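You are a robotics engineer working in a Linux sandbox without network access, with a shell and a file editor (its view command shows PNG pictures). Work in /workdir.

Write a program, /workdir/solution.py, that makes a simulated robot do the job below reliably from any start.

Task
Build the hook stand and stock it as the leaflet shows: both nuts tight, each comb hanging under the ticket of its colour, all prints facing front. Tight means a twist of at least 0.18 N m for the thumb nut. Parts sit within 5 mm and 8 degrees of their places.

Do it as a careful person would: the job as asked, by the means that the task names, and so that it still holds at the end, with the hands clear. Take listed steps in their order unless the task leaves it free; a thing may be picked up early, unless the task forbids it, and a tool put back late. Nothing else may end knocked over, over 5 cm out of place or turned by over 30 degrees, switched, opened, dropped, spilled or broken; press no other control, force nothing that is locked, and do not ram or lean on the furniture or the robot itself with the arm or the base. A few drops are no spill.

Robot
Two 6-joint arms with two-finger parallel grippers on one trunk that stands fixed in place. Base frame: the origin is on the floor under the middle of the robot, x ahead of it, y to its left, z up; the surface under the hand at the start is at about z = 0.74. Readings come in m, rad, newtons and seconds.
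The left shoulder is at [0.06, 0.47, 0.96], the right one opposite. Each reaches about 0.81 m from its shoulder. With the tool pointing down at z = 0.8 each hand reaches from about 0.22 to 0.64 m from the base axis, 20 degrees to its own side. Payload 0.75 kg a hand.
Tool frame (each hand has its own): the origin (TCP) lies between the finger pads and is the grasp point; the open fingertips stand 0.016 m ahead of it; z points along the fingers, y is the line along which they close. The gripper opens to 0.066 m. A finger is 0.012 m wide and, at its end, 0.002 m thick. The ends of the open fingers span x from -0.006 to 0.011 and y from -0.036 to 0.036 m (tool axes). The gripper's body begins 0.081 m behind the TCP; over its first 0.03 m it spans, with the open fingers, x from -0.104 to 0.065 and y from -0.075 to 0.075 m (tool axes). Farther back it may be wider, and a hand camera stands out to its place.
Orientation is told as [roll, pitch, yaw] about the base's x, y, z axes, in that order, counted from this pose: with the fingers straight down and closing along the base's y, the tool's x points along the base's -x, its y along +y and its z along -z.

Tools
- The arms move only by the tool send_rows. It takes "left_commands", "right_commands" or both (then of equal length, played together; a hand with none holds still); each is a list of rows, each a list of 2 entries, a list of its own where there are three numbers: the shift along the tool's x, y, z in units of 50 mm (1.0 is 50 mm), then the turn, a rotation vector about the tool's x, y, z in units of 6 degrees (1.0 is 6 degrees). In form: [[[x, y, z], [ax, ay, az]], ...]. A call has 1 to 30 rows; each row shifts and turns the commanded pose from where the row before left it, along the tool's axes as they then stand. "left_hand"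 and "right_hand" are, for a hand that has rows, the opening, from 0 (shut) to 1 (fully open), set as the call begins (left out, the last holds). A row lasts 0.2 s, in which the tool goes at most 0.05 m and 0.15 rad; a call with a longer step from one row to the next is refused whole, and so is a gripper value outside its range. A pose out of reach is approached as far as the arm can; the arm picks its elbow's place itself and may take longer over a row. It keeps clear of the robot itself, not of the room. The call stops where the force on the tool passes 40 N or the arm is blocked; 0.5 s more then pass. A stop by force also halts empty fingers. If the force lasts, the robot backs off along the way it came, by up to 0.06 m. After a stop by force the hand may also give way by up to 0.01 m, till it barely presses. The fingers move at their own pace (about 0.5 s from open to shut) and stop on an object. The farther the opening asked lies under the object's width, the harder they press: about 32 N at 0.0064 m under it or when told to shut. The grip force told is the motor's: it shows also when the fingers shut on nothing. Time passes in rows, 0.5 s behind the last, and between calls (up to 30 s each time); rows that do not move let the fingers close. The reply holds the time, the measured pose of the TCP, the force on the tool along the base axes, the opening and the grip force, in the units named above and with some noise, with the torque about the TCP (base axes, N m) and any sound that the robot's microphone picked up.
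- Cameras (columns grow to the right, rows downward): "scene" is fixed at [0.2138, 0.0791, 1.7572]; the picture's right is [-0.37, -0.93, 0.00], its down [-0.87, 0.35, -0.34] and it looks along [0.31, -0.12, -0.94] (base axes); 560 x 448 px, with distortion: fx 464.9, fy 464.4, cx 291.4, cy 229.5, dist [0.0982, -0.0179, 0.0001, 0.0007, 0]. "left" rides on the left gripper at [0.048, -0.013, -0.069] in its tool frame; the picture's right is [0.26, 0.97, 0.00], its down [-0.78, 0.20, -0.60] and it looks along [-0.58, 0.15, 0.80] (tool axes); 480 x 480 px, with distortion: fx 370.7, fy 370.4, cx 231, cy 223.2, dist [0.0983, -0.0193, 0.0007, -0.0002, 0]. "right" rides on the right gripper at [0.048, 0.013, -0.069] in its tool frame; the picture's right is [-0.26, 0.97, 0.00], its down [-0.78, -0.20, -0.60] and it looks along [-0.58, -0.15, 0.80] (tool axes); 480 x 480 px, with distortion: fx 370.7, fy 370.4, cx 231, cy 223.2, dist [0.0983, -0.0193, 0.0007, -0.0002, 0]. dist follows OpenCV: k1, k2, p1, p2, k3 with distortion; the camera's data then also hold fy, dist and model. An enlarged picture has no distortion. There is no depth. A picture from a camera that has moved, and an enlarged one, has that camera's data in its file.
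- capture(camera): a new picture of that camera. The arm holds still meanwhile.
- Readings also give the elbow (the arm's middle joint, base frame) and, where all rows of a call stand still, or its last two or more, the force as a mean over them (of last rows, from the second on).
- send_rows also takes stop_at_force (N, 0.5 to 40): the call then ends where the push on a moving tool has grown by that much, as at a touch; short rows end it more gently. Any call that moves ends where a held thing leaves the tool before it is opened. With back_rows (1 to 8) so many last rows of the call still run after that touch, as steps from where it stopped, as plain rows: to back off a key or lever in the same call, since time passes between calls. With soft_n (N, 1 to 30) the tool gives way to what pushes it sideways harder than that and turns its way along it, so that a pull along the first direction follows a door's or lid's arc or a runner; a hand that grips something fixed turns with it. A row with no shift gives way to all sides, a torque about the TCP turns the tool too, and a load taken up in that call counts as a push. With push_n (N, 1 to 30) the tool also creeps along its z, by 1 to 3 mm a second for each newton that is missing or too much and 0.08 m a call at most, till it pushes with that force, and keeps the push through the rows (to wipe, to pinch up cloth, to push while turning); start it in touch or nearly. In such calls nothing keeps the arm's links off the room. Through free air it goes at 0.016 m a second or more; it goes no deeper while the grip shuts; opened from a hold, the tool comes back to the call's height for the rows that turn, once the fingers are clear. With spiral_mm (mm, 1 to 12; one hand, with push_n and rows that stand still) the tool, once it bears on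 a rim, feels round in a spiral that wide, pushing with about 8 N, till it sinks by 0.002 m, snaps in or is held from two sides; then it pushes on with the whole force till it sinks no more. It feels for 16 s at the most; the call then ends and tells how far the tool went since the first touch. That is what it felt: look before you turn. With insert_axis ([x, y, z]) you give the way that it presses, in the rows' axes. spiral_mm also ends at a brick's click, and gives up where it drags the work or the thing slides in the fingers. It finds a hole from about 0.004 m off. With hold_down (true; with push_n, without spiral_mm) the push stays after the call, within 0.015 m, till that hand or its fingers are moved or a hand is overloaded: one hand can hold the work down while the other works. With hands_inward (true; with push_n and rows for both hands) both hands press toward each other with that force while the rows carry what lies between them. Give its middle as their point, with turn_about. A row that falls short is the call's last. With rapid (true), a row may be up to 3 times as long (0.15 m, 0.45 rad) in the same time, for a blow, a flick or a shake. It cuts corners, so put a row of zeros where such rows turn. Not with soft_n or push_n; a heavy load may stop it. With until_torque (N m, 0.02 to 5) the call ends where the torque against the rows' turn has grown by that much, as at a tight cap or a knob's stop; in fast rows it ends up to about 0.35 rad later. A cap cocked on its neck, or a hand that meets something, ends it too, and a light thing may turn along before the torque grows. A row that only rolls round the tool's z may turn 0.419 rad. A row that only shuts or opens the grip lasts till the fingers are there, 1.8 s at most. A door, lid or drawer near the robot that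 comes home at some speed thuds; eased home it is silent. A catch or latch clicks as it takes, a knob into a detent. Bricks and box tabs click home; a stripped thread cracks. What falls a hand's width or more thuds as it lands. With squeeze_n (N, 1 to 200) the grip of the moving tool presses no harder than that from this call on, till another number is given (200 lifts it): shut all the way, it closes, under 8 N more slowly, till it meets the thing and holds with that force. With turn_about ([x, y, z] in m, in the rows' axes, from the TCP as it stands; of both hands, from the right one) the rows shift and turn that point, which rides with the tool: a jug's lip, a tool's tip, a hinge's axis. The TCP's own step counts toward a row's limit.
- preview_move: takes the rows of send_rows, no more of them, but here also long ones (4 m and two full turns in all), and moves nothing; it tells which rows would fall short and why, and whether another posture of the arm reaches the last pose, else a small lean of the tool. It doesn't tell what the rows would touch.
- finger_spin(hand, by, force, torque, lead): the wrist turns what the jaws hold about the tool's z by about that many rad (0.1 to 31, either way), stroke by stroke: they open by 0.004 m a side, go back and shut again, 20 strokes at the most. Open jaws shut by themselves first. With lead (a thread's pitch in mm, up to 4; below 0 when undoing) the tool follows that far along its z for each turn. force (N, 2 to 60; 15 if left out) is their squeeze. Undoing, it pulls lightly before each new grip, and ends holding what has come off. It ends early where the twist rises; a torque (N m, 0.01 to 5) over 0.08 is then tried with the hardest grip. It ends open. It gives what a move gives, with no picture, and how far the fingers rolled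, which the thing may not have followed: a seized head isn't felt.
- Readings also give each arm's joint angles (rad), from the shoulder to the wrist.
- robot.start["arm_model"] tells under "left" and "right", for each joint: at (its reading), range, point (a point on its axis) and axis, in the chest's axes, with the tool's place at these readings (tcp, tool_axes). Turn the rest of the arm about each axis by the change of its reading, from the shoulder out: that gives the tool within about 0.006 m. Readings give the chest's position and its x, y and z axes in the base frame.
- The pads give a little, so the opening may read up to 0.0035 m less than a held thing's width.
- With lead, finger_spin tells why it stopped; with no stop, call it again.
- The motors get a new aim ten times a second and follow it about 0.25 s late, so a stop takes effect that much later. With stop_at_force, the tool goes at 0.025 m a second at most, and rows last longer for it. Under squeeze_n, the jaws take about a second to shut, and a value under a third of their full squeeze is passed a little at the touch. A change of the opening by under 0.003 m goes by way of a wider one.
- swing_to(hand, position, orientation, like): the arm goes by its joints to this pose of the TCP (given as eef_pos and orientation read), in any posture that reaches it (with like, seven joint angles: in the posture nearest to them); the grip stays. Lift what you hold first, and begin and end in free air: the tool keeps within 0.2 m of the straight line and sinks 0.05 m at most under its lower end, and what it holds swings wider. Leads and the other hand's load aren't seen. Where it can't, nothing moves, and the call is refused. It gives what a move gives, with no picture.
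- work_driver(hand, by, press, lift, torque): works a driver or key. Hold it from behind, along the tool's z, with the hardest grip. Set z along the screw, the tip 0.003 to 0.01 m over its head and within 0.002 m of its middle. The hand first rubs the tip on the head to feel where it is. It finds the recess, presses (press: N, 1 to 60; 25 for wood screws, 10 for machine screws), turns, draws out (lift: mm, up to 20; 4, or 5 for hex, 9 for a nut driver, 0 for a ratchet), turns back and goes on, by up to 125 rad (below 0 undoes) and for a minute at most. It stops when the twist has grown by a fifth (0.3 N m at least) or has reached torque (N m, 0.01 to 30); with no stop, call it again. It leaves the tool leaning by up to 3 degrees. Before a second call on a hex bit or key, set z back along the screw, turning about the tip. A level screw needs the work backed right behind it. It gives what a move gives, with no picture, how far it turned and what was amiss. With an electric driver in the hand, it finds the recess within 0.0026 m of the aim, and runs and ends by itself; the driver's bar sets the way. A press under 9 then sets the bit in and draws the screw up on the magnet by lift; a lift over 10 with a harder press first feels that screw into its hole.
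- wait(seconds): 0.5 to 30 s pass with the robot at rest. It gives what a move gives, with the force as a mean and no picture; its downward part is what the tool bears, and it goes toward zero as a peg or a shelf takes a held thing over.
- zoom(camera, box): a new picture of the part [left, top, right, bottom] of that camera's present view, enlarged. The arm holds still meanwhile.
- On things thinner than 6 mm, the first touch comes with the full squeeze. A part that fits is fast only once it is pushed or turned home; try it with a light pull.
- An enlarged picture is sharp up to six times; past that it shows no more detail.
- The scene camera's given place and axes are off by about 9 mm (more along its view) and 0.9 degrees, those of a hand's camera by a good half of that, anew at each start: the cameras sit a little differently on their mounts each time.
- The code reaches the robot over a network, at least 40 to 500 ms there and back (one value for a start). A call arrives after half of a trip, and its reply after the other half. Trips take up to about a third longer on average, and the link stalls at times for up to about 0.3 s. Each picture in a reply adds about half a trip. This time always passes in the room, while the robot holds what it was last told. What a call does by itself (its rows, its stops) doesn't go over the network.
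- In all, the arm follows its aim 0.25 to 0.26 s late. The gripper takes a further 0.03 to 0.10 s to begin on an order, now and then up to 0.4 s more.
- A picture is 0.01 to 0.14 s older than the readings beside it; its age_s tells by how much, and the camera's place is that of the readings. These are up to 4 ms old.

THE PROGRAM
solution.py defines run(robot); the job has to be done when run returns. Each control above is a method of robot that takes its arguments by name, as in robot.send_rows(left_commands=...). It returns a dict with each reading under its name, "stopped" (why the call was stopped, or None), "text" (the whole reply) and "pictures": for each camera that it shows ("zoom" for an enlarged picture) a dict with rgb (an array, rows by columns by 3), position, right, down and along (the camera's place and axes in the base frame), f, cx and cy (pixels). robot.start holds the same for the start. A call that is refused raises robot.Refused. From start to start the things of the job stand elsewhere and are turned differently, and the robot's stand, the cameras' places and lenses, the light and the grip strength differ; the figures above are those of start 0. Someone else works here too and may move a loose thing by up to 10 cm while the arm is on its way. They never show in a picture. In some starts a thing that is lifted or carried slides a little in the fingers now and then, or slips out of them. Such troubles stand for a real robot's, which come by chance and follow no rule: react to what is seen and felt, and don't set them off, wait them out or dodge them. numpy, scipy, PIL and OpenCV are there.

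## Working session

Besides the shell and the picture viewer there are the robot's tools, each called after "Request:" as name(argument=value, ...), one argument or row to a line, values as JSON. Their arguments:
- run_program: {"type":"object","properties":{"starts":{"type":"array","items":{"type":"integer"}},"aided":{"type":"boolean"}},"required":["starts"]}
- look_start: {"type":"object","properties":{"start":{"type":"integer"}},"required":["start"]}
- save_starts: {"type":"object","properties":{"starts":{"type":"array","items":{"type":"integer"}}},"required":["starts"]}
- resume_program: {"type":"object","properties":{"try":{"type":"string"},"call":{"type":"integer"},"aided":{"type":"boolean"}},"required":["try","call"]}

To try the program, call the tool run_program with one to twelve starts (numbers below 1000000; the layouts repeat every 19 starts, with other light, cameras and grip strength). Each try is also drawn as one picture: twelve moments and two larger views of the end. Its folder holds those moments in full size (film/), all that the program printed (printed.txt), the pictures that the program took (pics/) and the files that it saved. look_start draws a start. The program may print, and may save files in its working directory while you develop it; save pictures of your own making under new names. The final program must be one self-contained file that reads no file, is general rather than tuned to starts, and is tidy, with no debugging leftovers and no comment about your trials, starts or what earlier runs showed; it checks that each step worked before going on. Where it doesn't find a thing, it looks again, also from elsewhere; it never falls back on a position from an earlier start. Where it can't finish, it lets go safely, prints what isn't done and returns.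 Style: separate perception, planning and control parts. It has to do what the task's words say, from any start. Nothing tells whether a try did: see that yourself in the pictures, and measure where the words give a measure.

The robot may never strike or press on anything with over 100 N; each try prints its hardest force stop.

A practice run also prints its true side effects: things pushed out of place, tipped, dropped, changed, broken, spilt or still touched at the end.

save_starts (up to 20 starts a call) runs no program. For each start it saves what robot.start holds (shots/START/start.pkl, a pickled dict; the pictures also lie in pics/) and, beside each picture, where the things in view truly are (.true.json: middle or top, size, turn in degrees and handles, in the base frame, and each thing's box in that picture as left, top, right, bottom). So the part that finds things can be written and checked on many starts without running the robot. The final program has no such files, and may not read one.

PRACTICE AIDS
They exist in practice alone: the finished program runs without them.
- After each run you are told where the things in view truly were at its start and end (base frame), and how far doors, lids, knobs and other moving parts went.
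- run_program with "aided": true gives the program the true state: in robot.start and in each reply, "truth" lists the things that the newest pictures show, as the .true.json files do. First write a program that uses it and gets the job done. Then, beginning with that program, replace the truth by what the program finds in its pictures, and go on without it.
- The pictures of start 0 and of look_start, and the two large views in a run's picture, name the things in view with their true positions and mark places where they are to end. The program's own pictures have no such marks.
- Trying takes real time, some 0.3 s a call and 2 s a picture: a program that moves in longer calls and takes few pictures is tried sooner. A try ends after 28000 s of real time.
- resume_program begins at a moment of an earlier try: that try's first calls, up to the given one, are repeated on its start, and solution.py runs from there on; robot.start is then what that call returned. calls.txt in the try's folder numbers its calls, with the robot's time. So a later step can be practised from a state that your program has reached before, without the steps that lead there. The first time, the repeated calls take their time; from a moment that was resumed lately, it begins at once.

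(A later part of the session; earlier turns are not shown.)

View /workdir/pics/a.png

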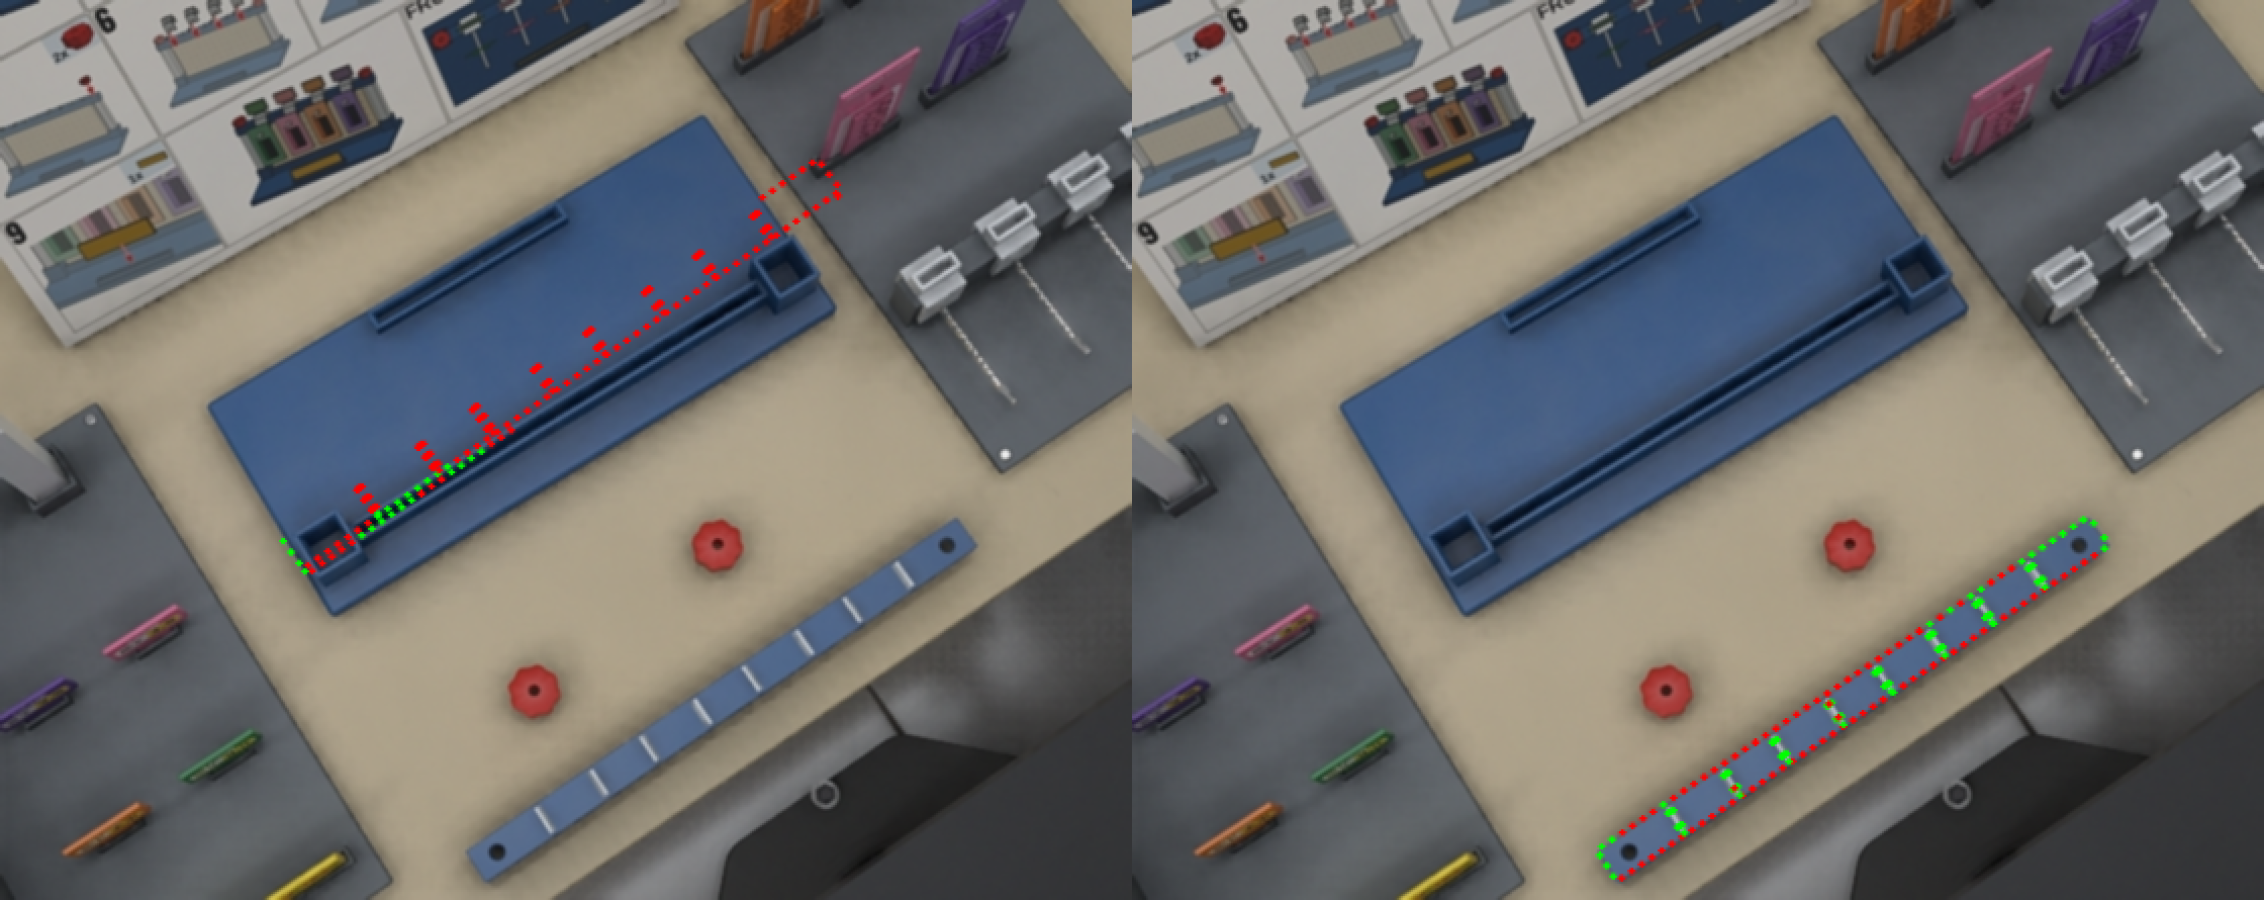

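```bash
cd /workdir && head -c 29000 src/e_plan.py
```

```text
# ======================================================================================
# Planning: grasps, routes for the parts, paths for the arms, places to watch from
# ======================================================================================

STANDOFF, LOOK_WIDTH = 45 * MM, 56 * MM

Grasps = namedtuple("Grasps", "poses widths costs")
# A part goes from a source to a place: the hand's pose on the part, and how wide the jaws open at either end.
Move = namedtuple("Move", "cost part arm grasp width place openings source", defaults=[None])


def back(distance):
    return pose((0, 0, -distance))


class Blocks:
    """Shapes at their places as six-sided blocks, each with the room that it wants round it."""

    def __init__(self, items):
        self.corners = np.concatenate([apply(T, shape.hulls) for shape, T, _ in items])
        self.normals = np.concatenate([shape.hull_normals @ T[:3, :3].T for shape, T, _ in items])
        self.room = np.concatenate([np.full(len(shape.hulls), room * MM) for shape, _, room in items])
        self.low, self.high = self.corners.min(1), self.corners.max(1)

    @classmethod
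    def of(cls, frames):
        return cls([(frame.shape, frame.world, 0) for frame in frames])

    def clearance(self, other, far=12 * MM):
        """The least gap to other blocks beyond the room wanted, or far if it is more than that."""
        room = self.room[:, None] + other.room
        rough = np.maximum(self.low[:, None] - other.high, other.low - self.high[:, None]).max(2)
        i, j = np.nonzero(rough - room < far)
        if not len(i):
            return far
        own, their = self.normals[i], other.normals[j]
        skew = unit(cross(own[:, :3, None], their[:, None, :3]).reshape(-1, 9, 3) + 1e-9)
        axes = np.concatenate([own, their, skew], 1).transpose(0, 2, 1)
        own, their = self.corners[i] @ axes, other.corners[j] @ axes
        gaps = np.maximum(own.min(1) - their.max(1), their.min(1) - own.max(1)).max(1)
        return min(far, (np.maximum(gaps, rough[i, j]) - room[i, j]).min())


def cheapest_way(picking, placing, tolls, ends, waits):
    """The cost and the legs (picks, place, hold) of the cheapest way from the first place to an end.

    The costs of picking and placing are given for each place and hold. With waits, the first move leads to no end.
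    """
    left = np.where(ends, 0, np.inf)
    for _ in range(2 - waits):
        left = np.where(ends, 0, tolls + (picking + (placing + left[:, None]).min(0)).min(1))
    onward, stop, legs = placing + left[:, None], 0, []
    ahead = np.where((ends & waits)[:, None], np.inf, onward)
    cost = (picking[0] + ahead.min(0)).min()
    while cost < np.inf and not ends[stop]:
        hold = (picking[stop] + ahead.min(0)).argmin()
        legs.append((1, stop, hold))
        stop, ahead = ahead[:, hold].argmin(), onward
        legs.append((0, stop, hold))
    return cost, legs


class Planner:
    """Chooses how things are to be done; it moves nothing. When daring, it makes do with less reach and room to spare."""
    RELAY_COST, CONTENT, MOST_CHECKS = 2.5, 4.5, 1200

    def __init__(self, world, arms, eyes):
        self.world, self.arms, self.eyes = world, arms, eyes
        self.grasp_sets, self.reserved, self.failed, self.daring = {}, [], [], False

    def other(self, arm):
        return self.arms[1 - self.arms.index(arm)]

    def obstacles(self, *without, also=()):
        world = self.world
        things = [thing for thing in world.things() if set(without).isdisjoint(thing.chain())]
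        held = [arm.held for arm in self.arms if arm.hand not in also]
        return Blocks.of([thing for thing in things if thing not in held] + world.bounds + list(also))

    @staticmethod
    def gripper(arm, T, width, room=(6.0, 1.5)):
        fingers = [(finger.shape, T @ pose((0, sign * width / 2, 0)), room[1])
                   for finger, sign in zip(arm.fingers, (1, -1))]
        return [(arm.hand.shape, T, room[0])] + fingers

    def body(self, arm, T, width, room=(6.0, 1.5)):
        limbs = arm.links.chain(arm.calibration.true_joints(T))
        root = arm.calibration.mounts()[0]
        return self.gripper(arm, T, width, room) + [(limb.shape, root @ P, 15) for limb, P in zip(arm.limbs, limbs)]

    def grasps(self, part):
        """All poses of a hand on a part in which it touches the part with the fingertips alone."""
        if part.kind not in self.grasp_sets:
            found, blocks = [], Blocks([(part.shape, np.eye(4), 0)])
            pinch = PINCH * (UP if part.kind == "nut" else 1)
            for site, flip, angle in itertools.product(KINDS[part.kind].sites, (1, -1), range(0, 360, 10)):
                across, along = site.axis * flip, rot(site.axis * angle * DEG) @ unit(site.axis * site.axis[2] - UP)
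                rotation = np.column_stack([np.cross(across, along), across, along])
                T, width = pose(np.multiply(site.point, MM) - rotation @ pinch, rotation), site.width * MM
                trials = [(0, width + 2 * MM)] + [(d * MM, width + 10 * MM) for d in (0, 15, 30)]
                if all(Blocks(self.gripper(self.arms[0], T @ back(d), w, (5.0, 0.3))).clearance(blocks, MM) > 0
                       for d, w in trials):
                    found.append((T, width, site.cost))
            self.grasp_sets[part.kind] = Grasps(*map(np.array, zip(*found)))
        return self.grasp_sets[part.kind]

    def misgivings(self, arm, part):
        """For each grasp, its own cost and what the failures of grasps like it add."""
        grasps = self.grasps(part)
        costs = grasps.costs.copy()
        for move in self.failed:
            if move.part is part and move.arm is arm:
                costs += 1.2 * (np.abs(grasps.poses - move.grasp).max((1, 2)) < 0.2)
        return costs

    def efforts(self, arm, part, place, grasps=None):
        """For each grasp, how awkward it is to hold the part at a place; infinite where the arm cannot."""
        grasps, seat = self.grasps(part).poses if grasps is None else grasps, place.pose()
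        hands = seat @ grasps
        strain = arm.strain(np.stack([hands, hands @ back(STANDOFF), place.pose(place.length) @ grasps])).max(0)
        tilt = np.arccos(np.clip(-hands[:, 2, 2], -1, 1))
        lever = apply(seat, part.shape.balance) - hands[:, :3, 3] - hands[:, :3, :3] @ PINCH
        torque = np.abs((cross(lever, UP) * hands[:, :3, 1]).sum(1)) * KINDS[part.kind].weight / (30 * MM)
        lowest = (hands[:, 2, :3] @ arm.hand.shape.hulls.reshape(-1, 3).T).min(1) + hands[:, 2, 3]
        allowed = (strain < 1 + 0.25 * self.daring) & (tilt < 1.6) & (lowest > TABLE_HEIGHT + 6 * MM)
        if part.kind == "nut" and place.depth:
            allowed &= (grasps[:, 2, 2] < -0.99) & (arm.calibration.true_joints(hands)[:, 5] < 0)
        return np.where(allowed, 2.5 * strain ** 2 + 0.4 * tilt ** 2 + torque, np.inf)

    def room(self, arm, part, place, grasp, width, obstacles, picking):
        """What the nearness of other things costs at one end of a move, and the best opening there."""
        hand = place.pose() @ grasp
        marks = np.union1d(place.marks[1:], [place.length / 2])
        least = min(Blocks(self.body(arm, place.pose(s) @ grasp, width)).clearance(obstacles) for s in marks)
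        if picking:
            looking = Blocks(self.body(arm, hand @ back(STANDOFF), max(LOOK_WIDTH, width + 10 * MM), (10.0, 5.0)))
            least = min(least, looking.clearance(obstacles))
        options, needed = [(np.inf, 0.0)], -1.5 * MM * self.daring
        for extra, cost in ((18 * MM, 0.0), (10 * MM, 0.25)) if least > needed else ():
            opening = min(width + extra, arm.FULL_WIDTH)
            gap = min(least, *(Blocks(self.body(arm, hand @ back(d * MM), opening)).clearance(obstacles)
                               for d in (0, 12, 28, 45)))
            if gap > needed:
                options.append((cost + 1.5 * (1 - gap / (12 * MM)) ** 2, opening))
        return min(options)

    def toll(self, part, relay, *surroundings):
        """What it costs to let a part wait in a place; a loose spot costs more, above all a cramped one."""
        if relay.depth:
            return self.RELAY_COST
        above = Blocks([(SHAPES["head room"], pose(relay.pose()[:3, 3]), 0)])
        return self.RELAY_COST + KINDS[part.kind].weight + 0.9 * any(above.clearance(near, MM) < 0 for near in surroundings)

    def journey(self, part, source, relays, goals, obstacles, later=None):
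        """The first move on a part's easiest way to a goal, by up to two relays; or None.

        With later obstacles, the part is to wait at its first relay and to go on among those.
        The room for the hand is guessed at first, and is worked out only along the way that seems best.
        """
        grasps, waits, later = self.grasps(part), later is not None, later or obstacles
        places = [source] + [place.turned(place.seat @ turn) for place in relays + goals for turn in part.turns]
        ends = np.arange(len(places)) > len(relays) * len(part.turns)
        tolls = np.repeat([self.toll(part, relay, obstacles, later) for relay in relays], len(part.turns))
        tolls = np.concatenate([[np.inf], tolls, np.zeros(ends.sum())])
        holds = list(itertools.product(self.arms, range(len(grasps.poses))))
        own = np.concatenate([self.misgivings(arm, part) for arm in self.arms])
        efforts = np.array([np.concatenate([self.efforts(arm, part, place) for arm in self.arms]) for place in places])
        rooms, openings = np.full((2, *efforts.shape), np.nan), {}
        for check in range(self.MOST_CHECKS):
            placing, picking = efforts + np.where(np.isnan(rooms), 0.15 + 0.002 * check, rooms)
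            cost, legs = cheapest_way(picking + own, placing, tolls, ends, waits)
            if cost == np.inf:
                return None
            leg = next((leg for leg in [legs[0], legs[-1], *legs] if leg not in openings), None)
            if leg is None:
                arm, k = holds[legs[0][2]]
                return Move(cost, part, arm, grasps.poses[k], grasps.widths[k], places[legs[1][1]],
                            (openings[legs[0]], openings[legs[1]]), source)
            picks, stop, (arm, k) = *leg[:2], holds[leg[2]]
            near = later if stop and (picks or ends[stop]) else obstacles
            rooms[leg], openings[leg] = self.room(arm, part, places[stop], grasps.poses[k], grasps.widths[k], near, picks)
            tolls[stop] += 0.05 * (rooms[leg] == np.inf and not ends[stop])
        return None

    def source(self, part, obstacles):
        """The place that a part must be taken from, or None if it carries something or cannot be got free.

        A loose part that lies under something is drawn out sideways first; one that is jammed is not forced.
        """
        def gaps(place):
            return np.array([Blocks([(part.shape, place.pose(s), 0)]).clearance(obstacles, MM)
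                             for s in np.arange(place.length, place.depth + 5 * MM, -6 * MM)])

        source = part.place.turned(part.local)
        if self.world.load(part):
            return None
        if gaps(source).min() > -MM:
            return source
        if not source.depth and Blocks.of([part]).clearance(obstacles, MM) < -3 * MM:
            return None
        for length in (25, 45, 70, 95) * (not source.depth):
            shifts = [about_z(bearing * DEG) @ [length, 0, 2] for bearing in range(0, 360, 30)]
            ways = [Place(source.parent, source.seat, 0, [shift, shift + 20 * UP]) for shift in shifts]
            best = max(ways, key=lambda way: gaps(way).sum())
            if gaps(best)[:5].min() > 0 and np.all(np.diff(np.minimum(gaps(best), 0)) < MM):
                return best
        return None

    def route(self, part, targets):
        """The first move on the best way of a part to one of these places, by way of others if need be; or None."""
        obstacles = self.obstacles(part)
        source = self.source(part, obstacles)
        move = source and self.journey(part, source, [], targets, obstacles)
        if source and not (move and move.cost < self.CONTENT):
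            move = self.journey(part, source, self.relays(part, targets, obstacles), targets, obstacles) or move
        return move

    def relays(self, part, targets, obstacles):
        """The places, other than these targets, in which a part can wait."""
        places = [place for place in self.world.vacancies(part.kind) if part.kind != "nut"
                  and all(gap_between(place.pose(), target.pose())[0] > 0.01 for target in targets)
                  and (place.parent is not self.world.table or part.kind == "hook")]
        return places + (self.spots(part, obstacles) if part.kind not in FLAT else [])

    def tidying(self):
        """The next move that takes a hook that lies about back to its rail, if there is one."""
        rail = [place for place in self.world.vacancies("hook") if place.parent is self.world.table]
        moves = (self.route(hook, rail) for hook in self.world.of_kind("hook") if hook.parent and not hook.place.depth)
        return next(filter(None, moves), None)

    def unloading(self, move, again):
        """Where a part that is still held after a mishap goes: to its place again, to wait, or just down."""
        part, arm = move.part, move.arm
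        obstacles, grasp = self.obstacles(part), inv(part.local)
        holders = [place for place in self.world.vacancies(part.kind) if place.parent is self.world.table]
        for places in ([move.place] * again, self.relays(part, [move.place], obstacles), holders, self.spots(part, obstacles)):
            places = [place.turned(place.seat @ turn) for place in places for turn in part.turns]
            efforts = np.array([self.efforts(arm, part, place, grasp[None])[0] for place in places])
            for k in np.argsort(efforts)[:min(30, np.isfinite(efforts).sum())]:
                cost, opening = self.room(arm, part, places[k], grasp, move.width, obstacles, False)
                if cost < np.inf:
                    return move._replace(grasp=grasp, place=places[k], openings=(opening, opening))
        raise Trouble(f"there is no place to put the {part.name} down")

    def spots(self, part, obstacles):
        """Free places on the table and the mats where a part can be set down."""
        world, found = self.world, []
        lies = [T for T in part.lies if tilt_of(T) < (0.01 if part.kind != "hook" else 1.6)]
        lies = lies if part.kind not in FLAT else [np.eye(4)]
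        yaws, step = {"bar": ((0, 90), 35), "hook": (range(0, 360, 45), 60)}.get(part.kind, ((0,), 45))
        across = [*range(-5, 470, step), *range(-5 - step, -440, -step), -458, 470]
        along = [*range(-136, 130, step), *(-125, -114) * (part.kind == "nut")]
        for x, y, yaw, lie in itertools.product(along, across, yaws, lies):
            T = world.table.world @ at(x, y, 0, yaw) @ lie
            corners = apply(T, part.shape.bounds)
            middle = corners.mean(0)
            corners += unit(corners - middle) * 10 * MM
            grounds = [world.ground(corner) for corner in corners]
            kit = apply(inv(world.table.world), corners) / MM
            if np.ptp(grounds) < MM and kit[:, 0].min() > TABLE_FRONT and kit[:, 1].min() > TABLE_END:
                T = shifted(T, UP * (grounds[0] - TABLE_HEIGHT))
                blocks = Blocks([(part.shape, shifted(T, UP * 21 * MM), 14)])
                if all(blocks.clearance(others, MM) > 0 for others in [obstacles, *self.reserved]):
                    found.append(world.spot(T))
        return found

    def stow(self, part, stand, onward, gone=()):
        """The move to a spot that is not reserved, or None. When its turn comes, the part can be taken up there;
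        with onward, it can go straight to its place on this stand."""
        world, obstacles = self.world, self.obstacles(part, *gone)
        built = [done for done in stand.parts if world.STEPS.index(done.kind) < world.STEPS.index(part.kind)]
        source, later = self.source(part, obstacles), self.obstacles(part, world.base, *gone, also=built)
        spots = self.spots(part, obstacles) if source else []
        further_left = sum(other.world[1, 3] > part.world[1, 3] for other in world.of_kind(part.kind))
        goals = [stand.targets(part.kind)[further_left]] if onward else spots
        return self.journey(part, source, spots, goals, obstacles, later) if spots else None

    def clearing(self, way):
        """The next move that puts a loose part out of the base's way, if any; the long bar has first choice of a spot."""
        world = self.world
        swept, stand = Blocks([(world.base.shape, T, 10) for T in way]), world.finished(way[-1])
        loose = [part for part in world.known() if part is not world.base and not part.place.depth]
        bars, small = ([part for part in loose if (part.kind == "bar") == long] for long in (True, False))

        def in_the_way(part):
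            return any(Blocks.of([part]).clearance(zone, MM) <= 0 for zone in self.reserved)

        self.reserved = [swept]
        foreseen = [self.stow(bar, stand, True, small) or self.stow(bar, stand, False, small)
                    for bar in filter(in_the_way, bars)]
        kept, stuck = [Blocks([(move.part.shape, move.place.pose(), 20)]) for move in foreseen if move], []
        for onward, part in itertools.product((True, False), small + bars):
            self.reserved = [swept] + kept * (part in small)
            if in_the_way(part):
                if move := self.stow(part, stand, onward):
                    return move
                stuck.append(part)
        self.reserved = [swept]
        for part in filter(in_the_way, stuck):
            raise Trouble(f"the {part.name} cannot be put out of the base's way")
        self.reserved = []
        return None

    def stretch(self, T):
        """The greater strain of the two arms above their nuts, with the base at this pose."""
        above = pose(UP * (PLATE_TOP + STUD_TOP + 12) * MM, about_y(np.pi)) @ back(STANDOFF)
        return max(arm.strain(T @ at(POST_X, arm.sign * POST_Y) @ above) for arm in self.arms)

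    def base_goal(self):
        """Where the stand faces the robot with all its places in reach of the hands."""
        table = self.world.table.world
        x, y, _ = apply(inv(table), [0.38, 0.0, TABLE_HEIGHT]) / MM
        x, y = max(x, TABLE_FRONT + 80), np.clip(y, MATS_Y[1][1] + 186, MATS_Y[0][0] - 186)
        while self.stretch(table @ at(x, y)) > 0.6 and x > TABLE_FRONT + 60:
            x -= 1
        return table @ at(x, y)

    def base_way(self):
        """Poses that lead the base to its goal. A wide turn is made midway between the mats.

        Half a turn goes the way round in which the arm that has farther to reach ends up with the nearer end.
        """
        start, goal = self.world.base.world, self.base_goal()
        yaw, turn = yaw_of(start), wrap(yaw_of(goal) - yaw_of(start))
        stops = [(*start[:2, 3], yaw), (*goal[:2, 3], yaw + turn)]
        if abs(turn) > 25 * DEG:
            x, y, _ = apply(self.world.table.world, np.array([8, (MATS_Y[0][0] + MATS_Y[1][1]) / 2, 0]) * MM)
            if abs(turn) > 160 * DEG and turn * y < 0:
                turn -= np.sign(turn) * 2 * np.pi
            stops[1:] = [(x, y, yaw), (x, y, yaw + turn), (*goal[:2, 3], yaw + turn)]
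        way = stops[:1]
        for first, last in zip(stops, stops[1:]):
            change = np.subtract(last, first)
            count = max(round((np.linalg.norm(change[:2]) + 0.17 * abs(change[2])) / 0.015), last is stops[-1])
            way += [first + change * (k + 1) / count for k in range(count)]
        return np.array([pose((x, y, TABLE_HEIGHT), about_z(yaw)) for x, y, yaw in way])

    def coverage(self, arm, way):
        """For each grasp on the base, its cost and how many poses of a way the arm can follow with it."""
        base = self.world.base
        hands = way[:, None] @ self.grasps(base).poses
        strain = np.maximum(arm.strain(hands), arm.strain(hands @ back(STANDOFF)))
        jumps = np.abs(np.diff(arm.calibration.true_joints(hands), axis=0, prepend=np.nan)).max(2) > 0.6
        costs = 0.5 * self.efforts(arm, base, base.place.turned(base.local)) + self.grasps(base).costs
        return costs, np.cumprod((strain < 0.95) & ~jumps, 0).sum(0)

    def tow(self, arm, index, way, obstacles):
        """A hand's part in sliding the base, and the hand's blocks for as long as it has room on the way."""
        base, bodies = self.world.base, []
        grasp, width = self.grasps(base).poses[index], self.grasps(base).widths[index]
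        with_load = Blocks.of([thing for thing in self.world.things() + self.world.bounds if thing is not base])
        cost, opening = self.room(arm, base, base.place.turned(base.local), grasp, width, with_load, True)
        for T in way if cost < np.inf else ():
            body = Blocks([item for d in (0, STANDOFF) for item in self.body(arm, T @ grasp @ back(d), opening, (10, 3))])
            if body.clearance(obstacles, MM) < 0:
                break
            bodies.append(body)
        return Move(cost, base, arm, grasp, width, base.place, (opening, opening)), bodies

    def slide(self, way):
        """The grips that take the heavy base farthest along a way, and the poses that they cover.

        The last grasp of each arm stands for none: one hand alone only draws the base nearer, by its middle.
        """
        obstacles, points = self.obstacles(self.world.base), self.grasps(self.world.base).poses[:, :2, 3]
        (left, left_counts), (right, right_counts) = (self.coverage(arm, way) for arm in self.arms)
        costs = np.full((len(points) + 1,) * 2, np.inf)
        costs[:-1, :-1] = (left[:, None] + right + 1.0 / (np.linalg.norm(points[:, None] - points, axis=2) + 0.01)
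                           + np.linalg.norm(points[:, None] + points, axis=2) / 0.12)
        costs[:-1, -1], costs[-1, :-1] = (cost + 16 + np.abs(points[:, 1]) / 0.02 for cost in (left, right))
        counts, tows = np.minimum.outer(np.append(left_counts, 5), np.append(right_counts, 5)), {}
        for _ in range(400):
            scores = np.where(counts >= min(3, len(way)), costs - 0.4 * counts, np.inf)
            pair = np.unravel_index(scores.argmin(), scores.shape)
            if scores[pair] == np.inf:
                break
            team, count = [(arm, k) for arm, k in zip(self.arms, pair) if k < len(points)], counts[pair]
            for arm, k in set(team) - set(tows):
                line = counts[k] if arm is self.arms[0] else counts[:, k]
                tows[arm, k] = self.tow(arm, k, way[:line.max()], obstacles)
                np.minimum(line, len(tows[arm, k][1]), out=line)
            if counts[pair] == count and len(team) == 2:
                apart = [a.clearance(b, MM) > 0 for a, b in zip(*(tows[member][1] for member in team))]
                counts[pair] = np.cumprod(apart).sum()
            if counts[pair] == count:
                return [tows[member][0] for member in team], way[:count]
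        raise Trouble("there is no way to slide the base")

    def posture(self, arm, joints, width):
        """An arm on its way, with what it holds."""
        upper, fore, T = arm.calibration.chain(joints)
        items = self.gripper(arm, T, width, (6.0, 3.0)) + [(limb.shape, P, 15) for limb, P in zip(arm.limbs, (upper, fore))]
        return Blocks(items + ([(arm.held.shape, T @ arm.held.local, 4)] if arm.held else []))

    def path(self, arm, goal, width, margin):
        """Postures that lead to the goal by straight legs, which away from the ends keep a margin; or None."""
        obstacles, ends = self.obstacles(also=self.other(arm).body), [arm.joints, goal]
        tight = [min(self.posture(arm, end, width).clearance(obstacles) - MM, 0) for end in ends]
        if tight[1] < -5 * MM:
            return None
        nodes = ends + [via for end in ends for via in self.vias(arm, end)] + [self.parking(arm)]
        marks = [apply(arm.calibration.tool(end), PINCH) for end in ends]

        def free(a, b):
            shift, turn = gap_between(arm.links.tool(a), arm.links.tool(b))
            count = int((shift + 0.17 * turn + 0.1 * np.abs(b - a).max()) / (12 * MM)) + 2
            for share in sorted(np.linspace(0, 1, count), key=lambda share: (share * 7 + 0.5) % 1):
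                joints = a + (b - a) * share
                tip = apply(arm.calibration.tool(joints), PINCH)
                need = min(margin, *(least + 0.3 * max(np.linalg.norm(tip - mark) - 15 * MM, 0)
                                      for least, mark in zip(tight, marks)))
                if self.posture(arm, joints, width).clearance(obstacles, margin + MM) < need:
                    return False
            return True

        def length(a, b):
            return 0.3 + np.abs((b - a) * [2, 2, 1.5, 0.7, 0.7, 0.7]).max()

        done, queue = set(), [(0.0, 0.0, [0])]
        while queue:
            _, cost, trail = heapq.heappop(queue)
            if trail[-1] in done or (len(trail) > 1 and not free(nodes[trail[-2]], nodes[trail[-1]])):
                continue
            if trail[-1] == 1:
                return [nodes[k] for k in trail[1:]]
            done.add(trail[-1])
            for k in set(range(len(nodes))) - done:
                total = cost + length(nodes[trail[-1]], nodes[k])
                heapq.heappush(queue, (total + (k != 1) * length(nodes[k], goal), total, trail + [k]))
        return None

    @staticmethod
    def vias(arm, joints):
        """Postures above and behind a posture, with the hand turned the same way."""
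        T = arm.calibration.tool(joints)
        inward = unit((arm.links.shoulder - T[:3, 3] + T[:3, 2] * arm.links.hand) * [1, 1, 0])
        shifts = [UP * up + inward * pull for up, pull in ((0.04, 0.005), (0.09, 0.02), (0.15, 0.05), (0.24, 0.12))]
        shifts += [-T[:3, 2] * 0.06, [-0.06, 0, 0.02], inward * 0.12 + UP * 0.06]
        vias = [arm.calibration.joints_for(shifted(T, shift)) for shift in shifts]
        return [via for via in vias if arm.links.strain(via) < 1.3 and np.abs(via - joints).max() < 1.3]

    def parking(self, arm):
        """A folded posture in which the arm hides least of the table from the scene camera."""
        spots = np.array(list(itertools.product(np.arange(0.25, 0.7, 0.04), np.arange(-0.56, 0.57, 0.04), [0.76])))
        camera, options = self.eyes.scene_camera.world, []
        seen = apply(inv(camera), spots)
        for waist in (-0.3, 0.1, 0.5, 0.9, 1.3, 1.7):
            joints = np.array([arm.sign * waist, -0.6, 1.95, 0.0, 1.6, 0.0])
            body = [Frame("", T, None, frame.shape) for frame, T in zip(arm.body, arm.links.chain(joints))]
            hidden = (Caster(camera, body).cast(seen[:, :2] / seen[:, 2:])[0] < 8).sum()
            options.append((hidden + 3 * waist, joints))
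        return min(options, key=lambda option: option[0])[1]

    def viewpoints(self, arm, point, distances, heights):
        """Poses of a hand whose camera looks at a point: the easiest one for each place of the camera."""
        found = []
        for distance, height, bearing in itertools.product(distances, heights, range(0, 360, 20)):
            along = about_z(bearing * DEG) @ about_y(height * DEG) @ X
            right = unit(np.cross(along, UP))
            camera = pose(point - along * distance, np.column_stack([right, np.cross(along, right), along]))
            hands = np.array([camera @ at(yaw=roll) for roll in range(0, 360, 30)]) @ inv(arm.camera.local)
            strain = arm.strain(hands) + 0.1 * np.abs(arm.calibration.true_joints(hands) - arm.joints).max(1)
            found += [[hands[k] for k in np.argsort(strain)[:4] if strain[k] < 0.9]]
        return [hands for hands in found if hands]

    def inspections(self, arm):
        """Poses, well clear of all things, from which a hand's camera sees its own side of the kit in different ways."""
        obstacles, chosen = self.obstacles(also=self.other(arm).body), []
        for x, y in ((0, 290), (110, 280), (60, 120), (0, 210)):
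            point = apply(self.world.table.world, np.array([x, arm.sign * y, 20]) * MM)
            hands = [T for group in self.viewpoints(arm, point, (0.27,), (45, 65)) for T in group
                     if Blocks(self.body(arm, T, arm.FULL_WIDTH, (45.0, 45.0))).clearance(obstacles, MM) > 0]
            if hands:
                postures = arm.calibration.true_joints(np.array(hands))
                known = arm.calibration.true_joints(np.array([arm.hand.world, *chosen]))
                novelty = np.linalg.norm(postures[:, None] - known, axis=2).min(1)
                chosen.append(hands[np.argmin(np.abs(novelty - 1.3) + arm.links.strain(postures))])
        return chosen

    def rounds(self, first):
        """Arms and points of the table to look at in a searc
```

```bash
cd /workdir && tail -c +29001 src/e_plan.py
```

```text
h, beginning with this point if there is one."""
        points = apply(self.world.table.world, np.array(list(itertools.product((-80, 130), range(-400, 500, 200), [0]))) * MM)
        points = points[np.argsort(points[:, 1], kind="stable")]
        for point in ([] if first is None else [first]) + list(points):
            for arm in self.arms:
                if arm.sign * point[1] > -0.1:
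                    yield arm, point

    def outlooks(self, arm, point, heights):
        """Poses, well clear of all things, from which a hand's camera looks at a point."""
        obstacles = self.obstacles(also=self.other(arm).body)
        for hands in self.viewpoints(arm, point, (0.28,), heights):
            yield from itertools.islice((T for T in hands if Blocks(
                self.body(arm, T, arm.FULL_WIDTH, (35.0, 35.0))).clearance(obstacles, MM) > 0), 1)

    def overlook(self, arm, point):
        """An easy pose from which a hand's camera looks down at a point as steeply as it can; or None."""
        for height in (75, 55, 38):
            if hands := list(self.outlooks(arm, point, (height,))):
                return min(hands, key=arm.strain)
        return None

    def vantage(self, arm, parts):
        """The pose from which a hand's camera shows these parts best; or None."""
        middle = np.mean([apply(part.world, part.shape.middle) for part in parts], 0)
        fit, options = Fit([self.eyes.lenses[arm]], parts, self.eyes.scenery(), {arm.hand: doubt(1, 1)}), [(0.0, None)]
        for T in list(self.outlooks(arm, middle, (20, 40, 65))):
            with arm.imagined(T):
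                fit.sample()
            options.append((sum(fit.count(part) ** 0.5 for part in parts), T))
        return max(options, key=lambda option: option[0])[1]

    def lookout(self, watcher, part, place, avoid=None):
        """Where the free hand best sees a held part at the mouth of a place; None if it may stay where it is."""
        worker, eyes = self.other(watcher), self.eyes
        hands = [place.pose(s) @ inv(part.local) for s in (0, place.length)]
        hands += [hands[0] @ back(STANDOFF)]
        busy = Blocks([item for T in hands for item in self.body(worker, T, 0.04, (12.0, 12.0))])
        obstacles, tips = self.obstacles(also=worker.body), apply(place.pose(place.depth), part.tips)
        carriers = place.parent.chain()[:-1]
        free = {part: eyes.doubt_of(part), worker.hand: doubt(2, 0.3), watcher.hand: doubt(2, 0.3)}
        free.update({carrier: eyes.doubt_of(carrier) for carrier in carriers[:1]})
        fit = Fit([], [part, *(carriers or self.world.mats)], eyes.scenery(), free, limit=80)
        own, distances = ([], (0.2, 0.3, 0.38)) if place.rest else ([eyes.lenses[worker]], (0.2, 0.3))

        def foresee(*views):
            fit.views = views
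            return fit.foresee()

        def blur(T, others=None):
            with watcher.imagined(T):
                others = foresee(*own, *eyes.foreseen(None, tips)) if others is None else others
                fit.normal = np.eye(len(others)) + 0.3 * others + foresee(*eyes.foreseen(watcher, tips))
                sight = unit(tips.mean(0) - watcher.camera.world[:3, 3])
            poor = not fit.count(part) or (part.kind in FLAT and abs(sight @ place.pose()[:3, 0]) < 0.2)
            spreads = [fit.spread(part, place.parent, tip)[:3] * [1, 1, 0.5] for tip in part.tips]
            return np.linalg.norm(spreads, axis=1).mean() * (1 + 3 * poor)

        def clear(T):
            blocks = Blocks(self.body(watcher, T, watcher.FULL_WIDTH, (22.0, 22.0)))
            return blocks.clearance(obstacles, MM) > 0 and blocks.clearance(busy, MM) > 0

        hands = [T for group in self.viewpoints(watcher, tips.mean(0), distances, (12, 30, 50))
                 for T in itertools.islice(filter(clear, group), len(tips))
                 if avoid is None or gap_between(T, avoid)[0] > 0.06]
        with watcher.imagined(watcher.calibration.tool(self.parking(watcher))):
            usual = foresee(*own, *eyes.foreseen(None, tips))
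        options = [(blur(T), T) for T in sorted(hands, key=lambda T: blur(T, usual))[:8]]
        if avoid is not None:
            options.append((np.inf, None))
        elif clear(watcher.hand.world):
            options.append((0.8 * blur(watcher.hand.world), None))
        for _, T in sorted(options, key=lambda option: option[0]):
            if T is None or self.path(watcher, watcher.calibration.joints_for(T), watcher.FULL_WIDTH, 0.0):
                return T
        raise Trouble(f"there is no place from which to watch the {part.name}")
```

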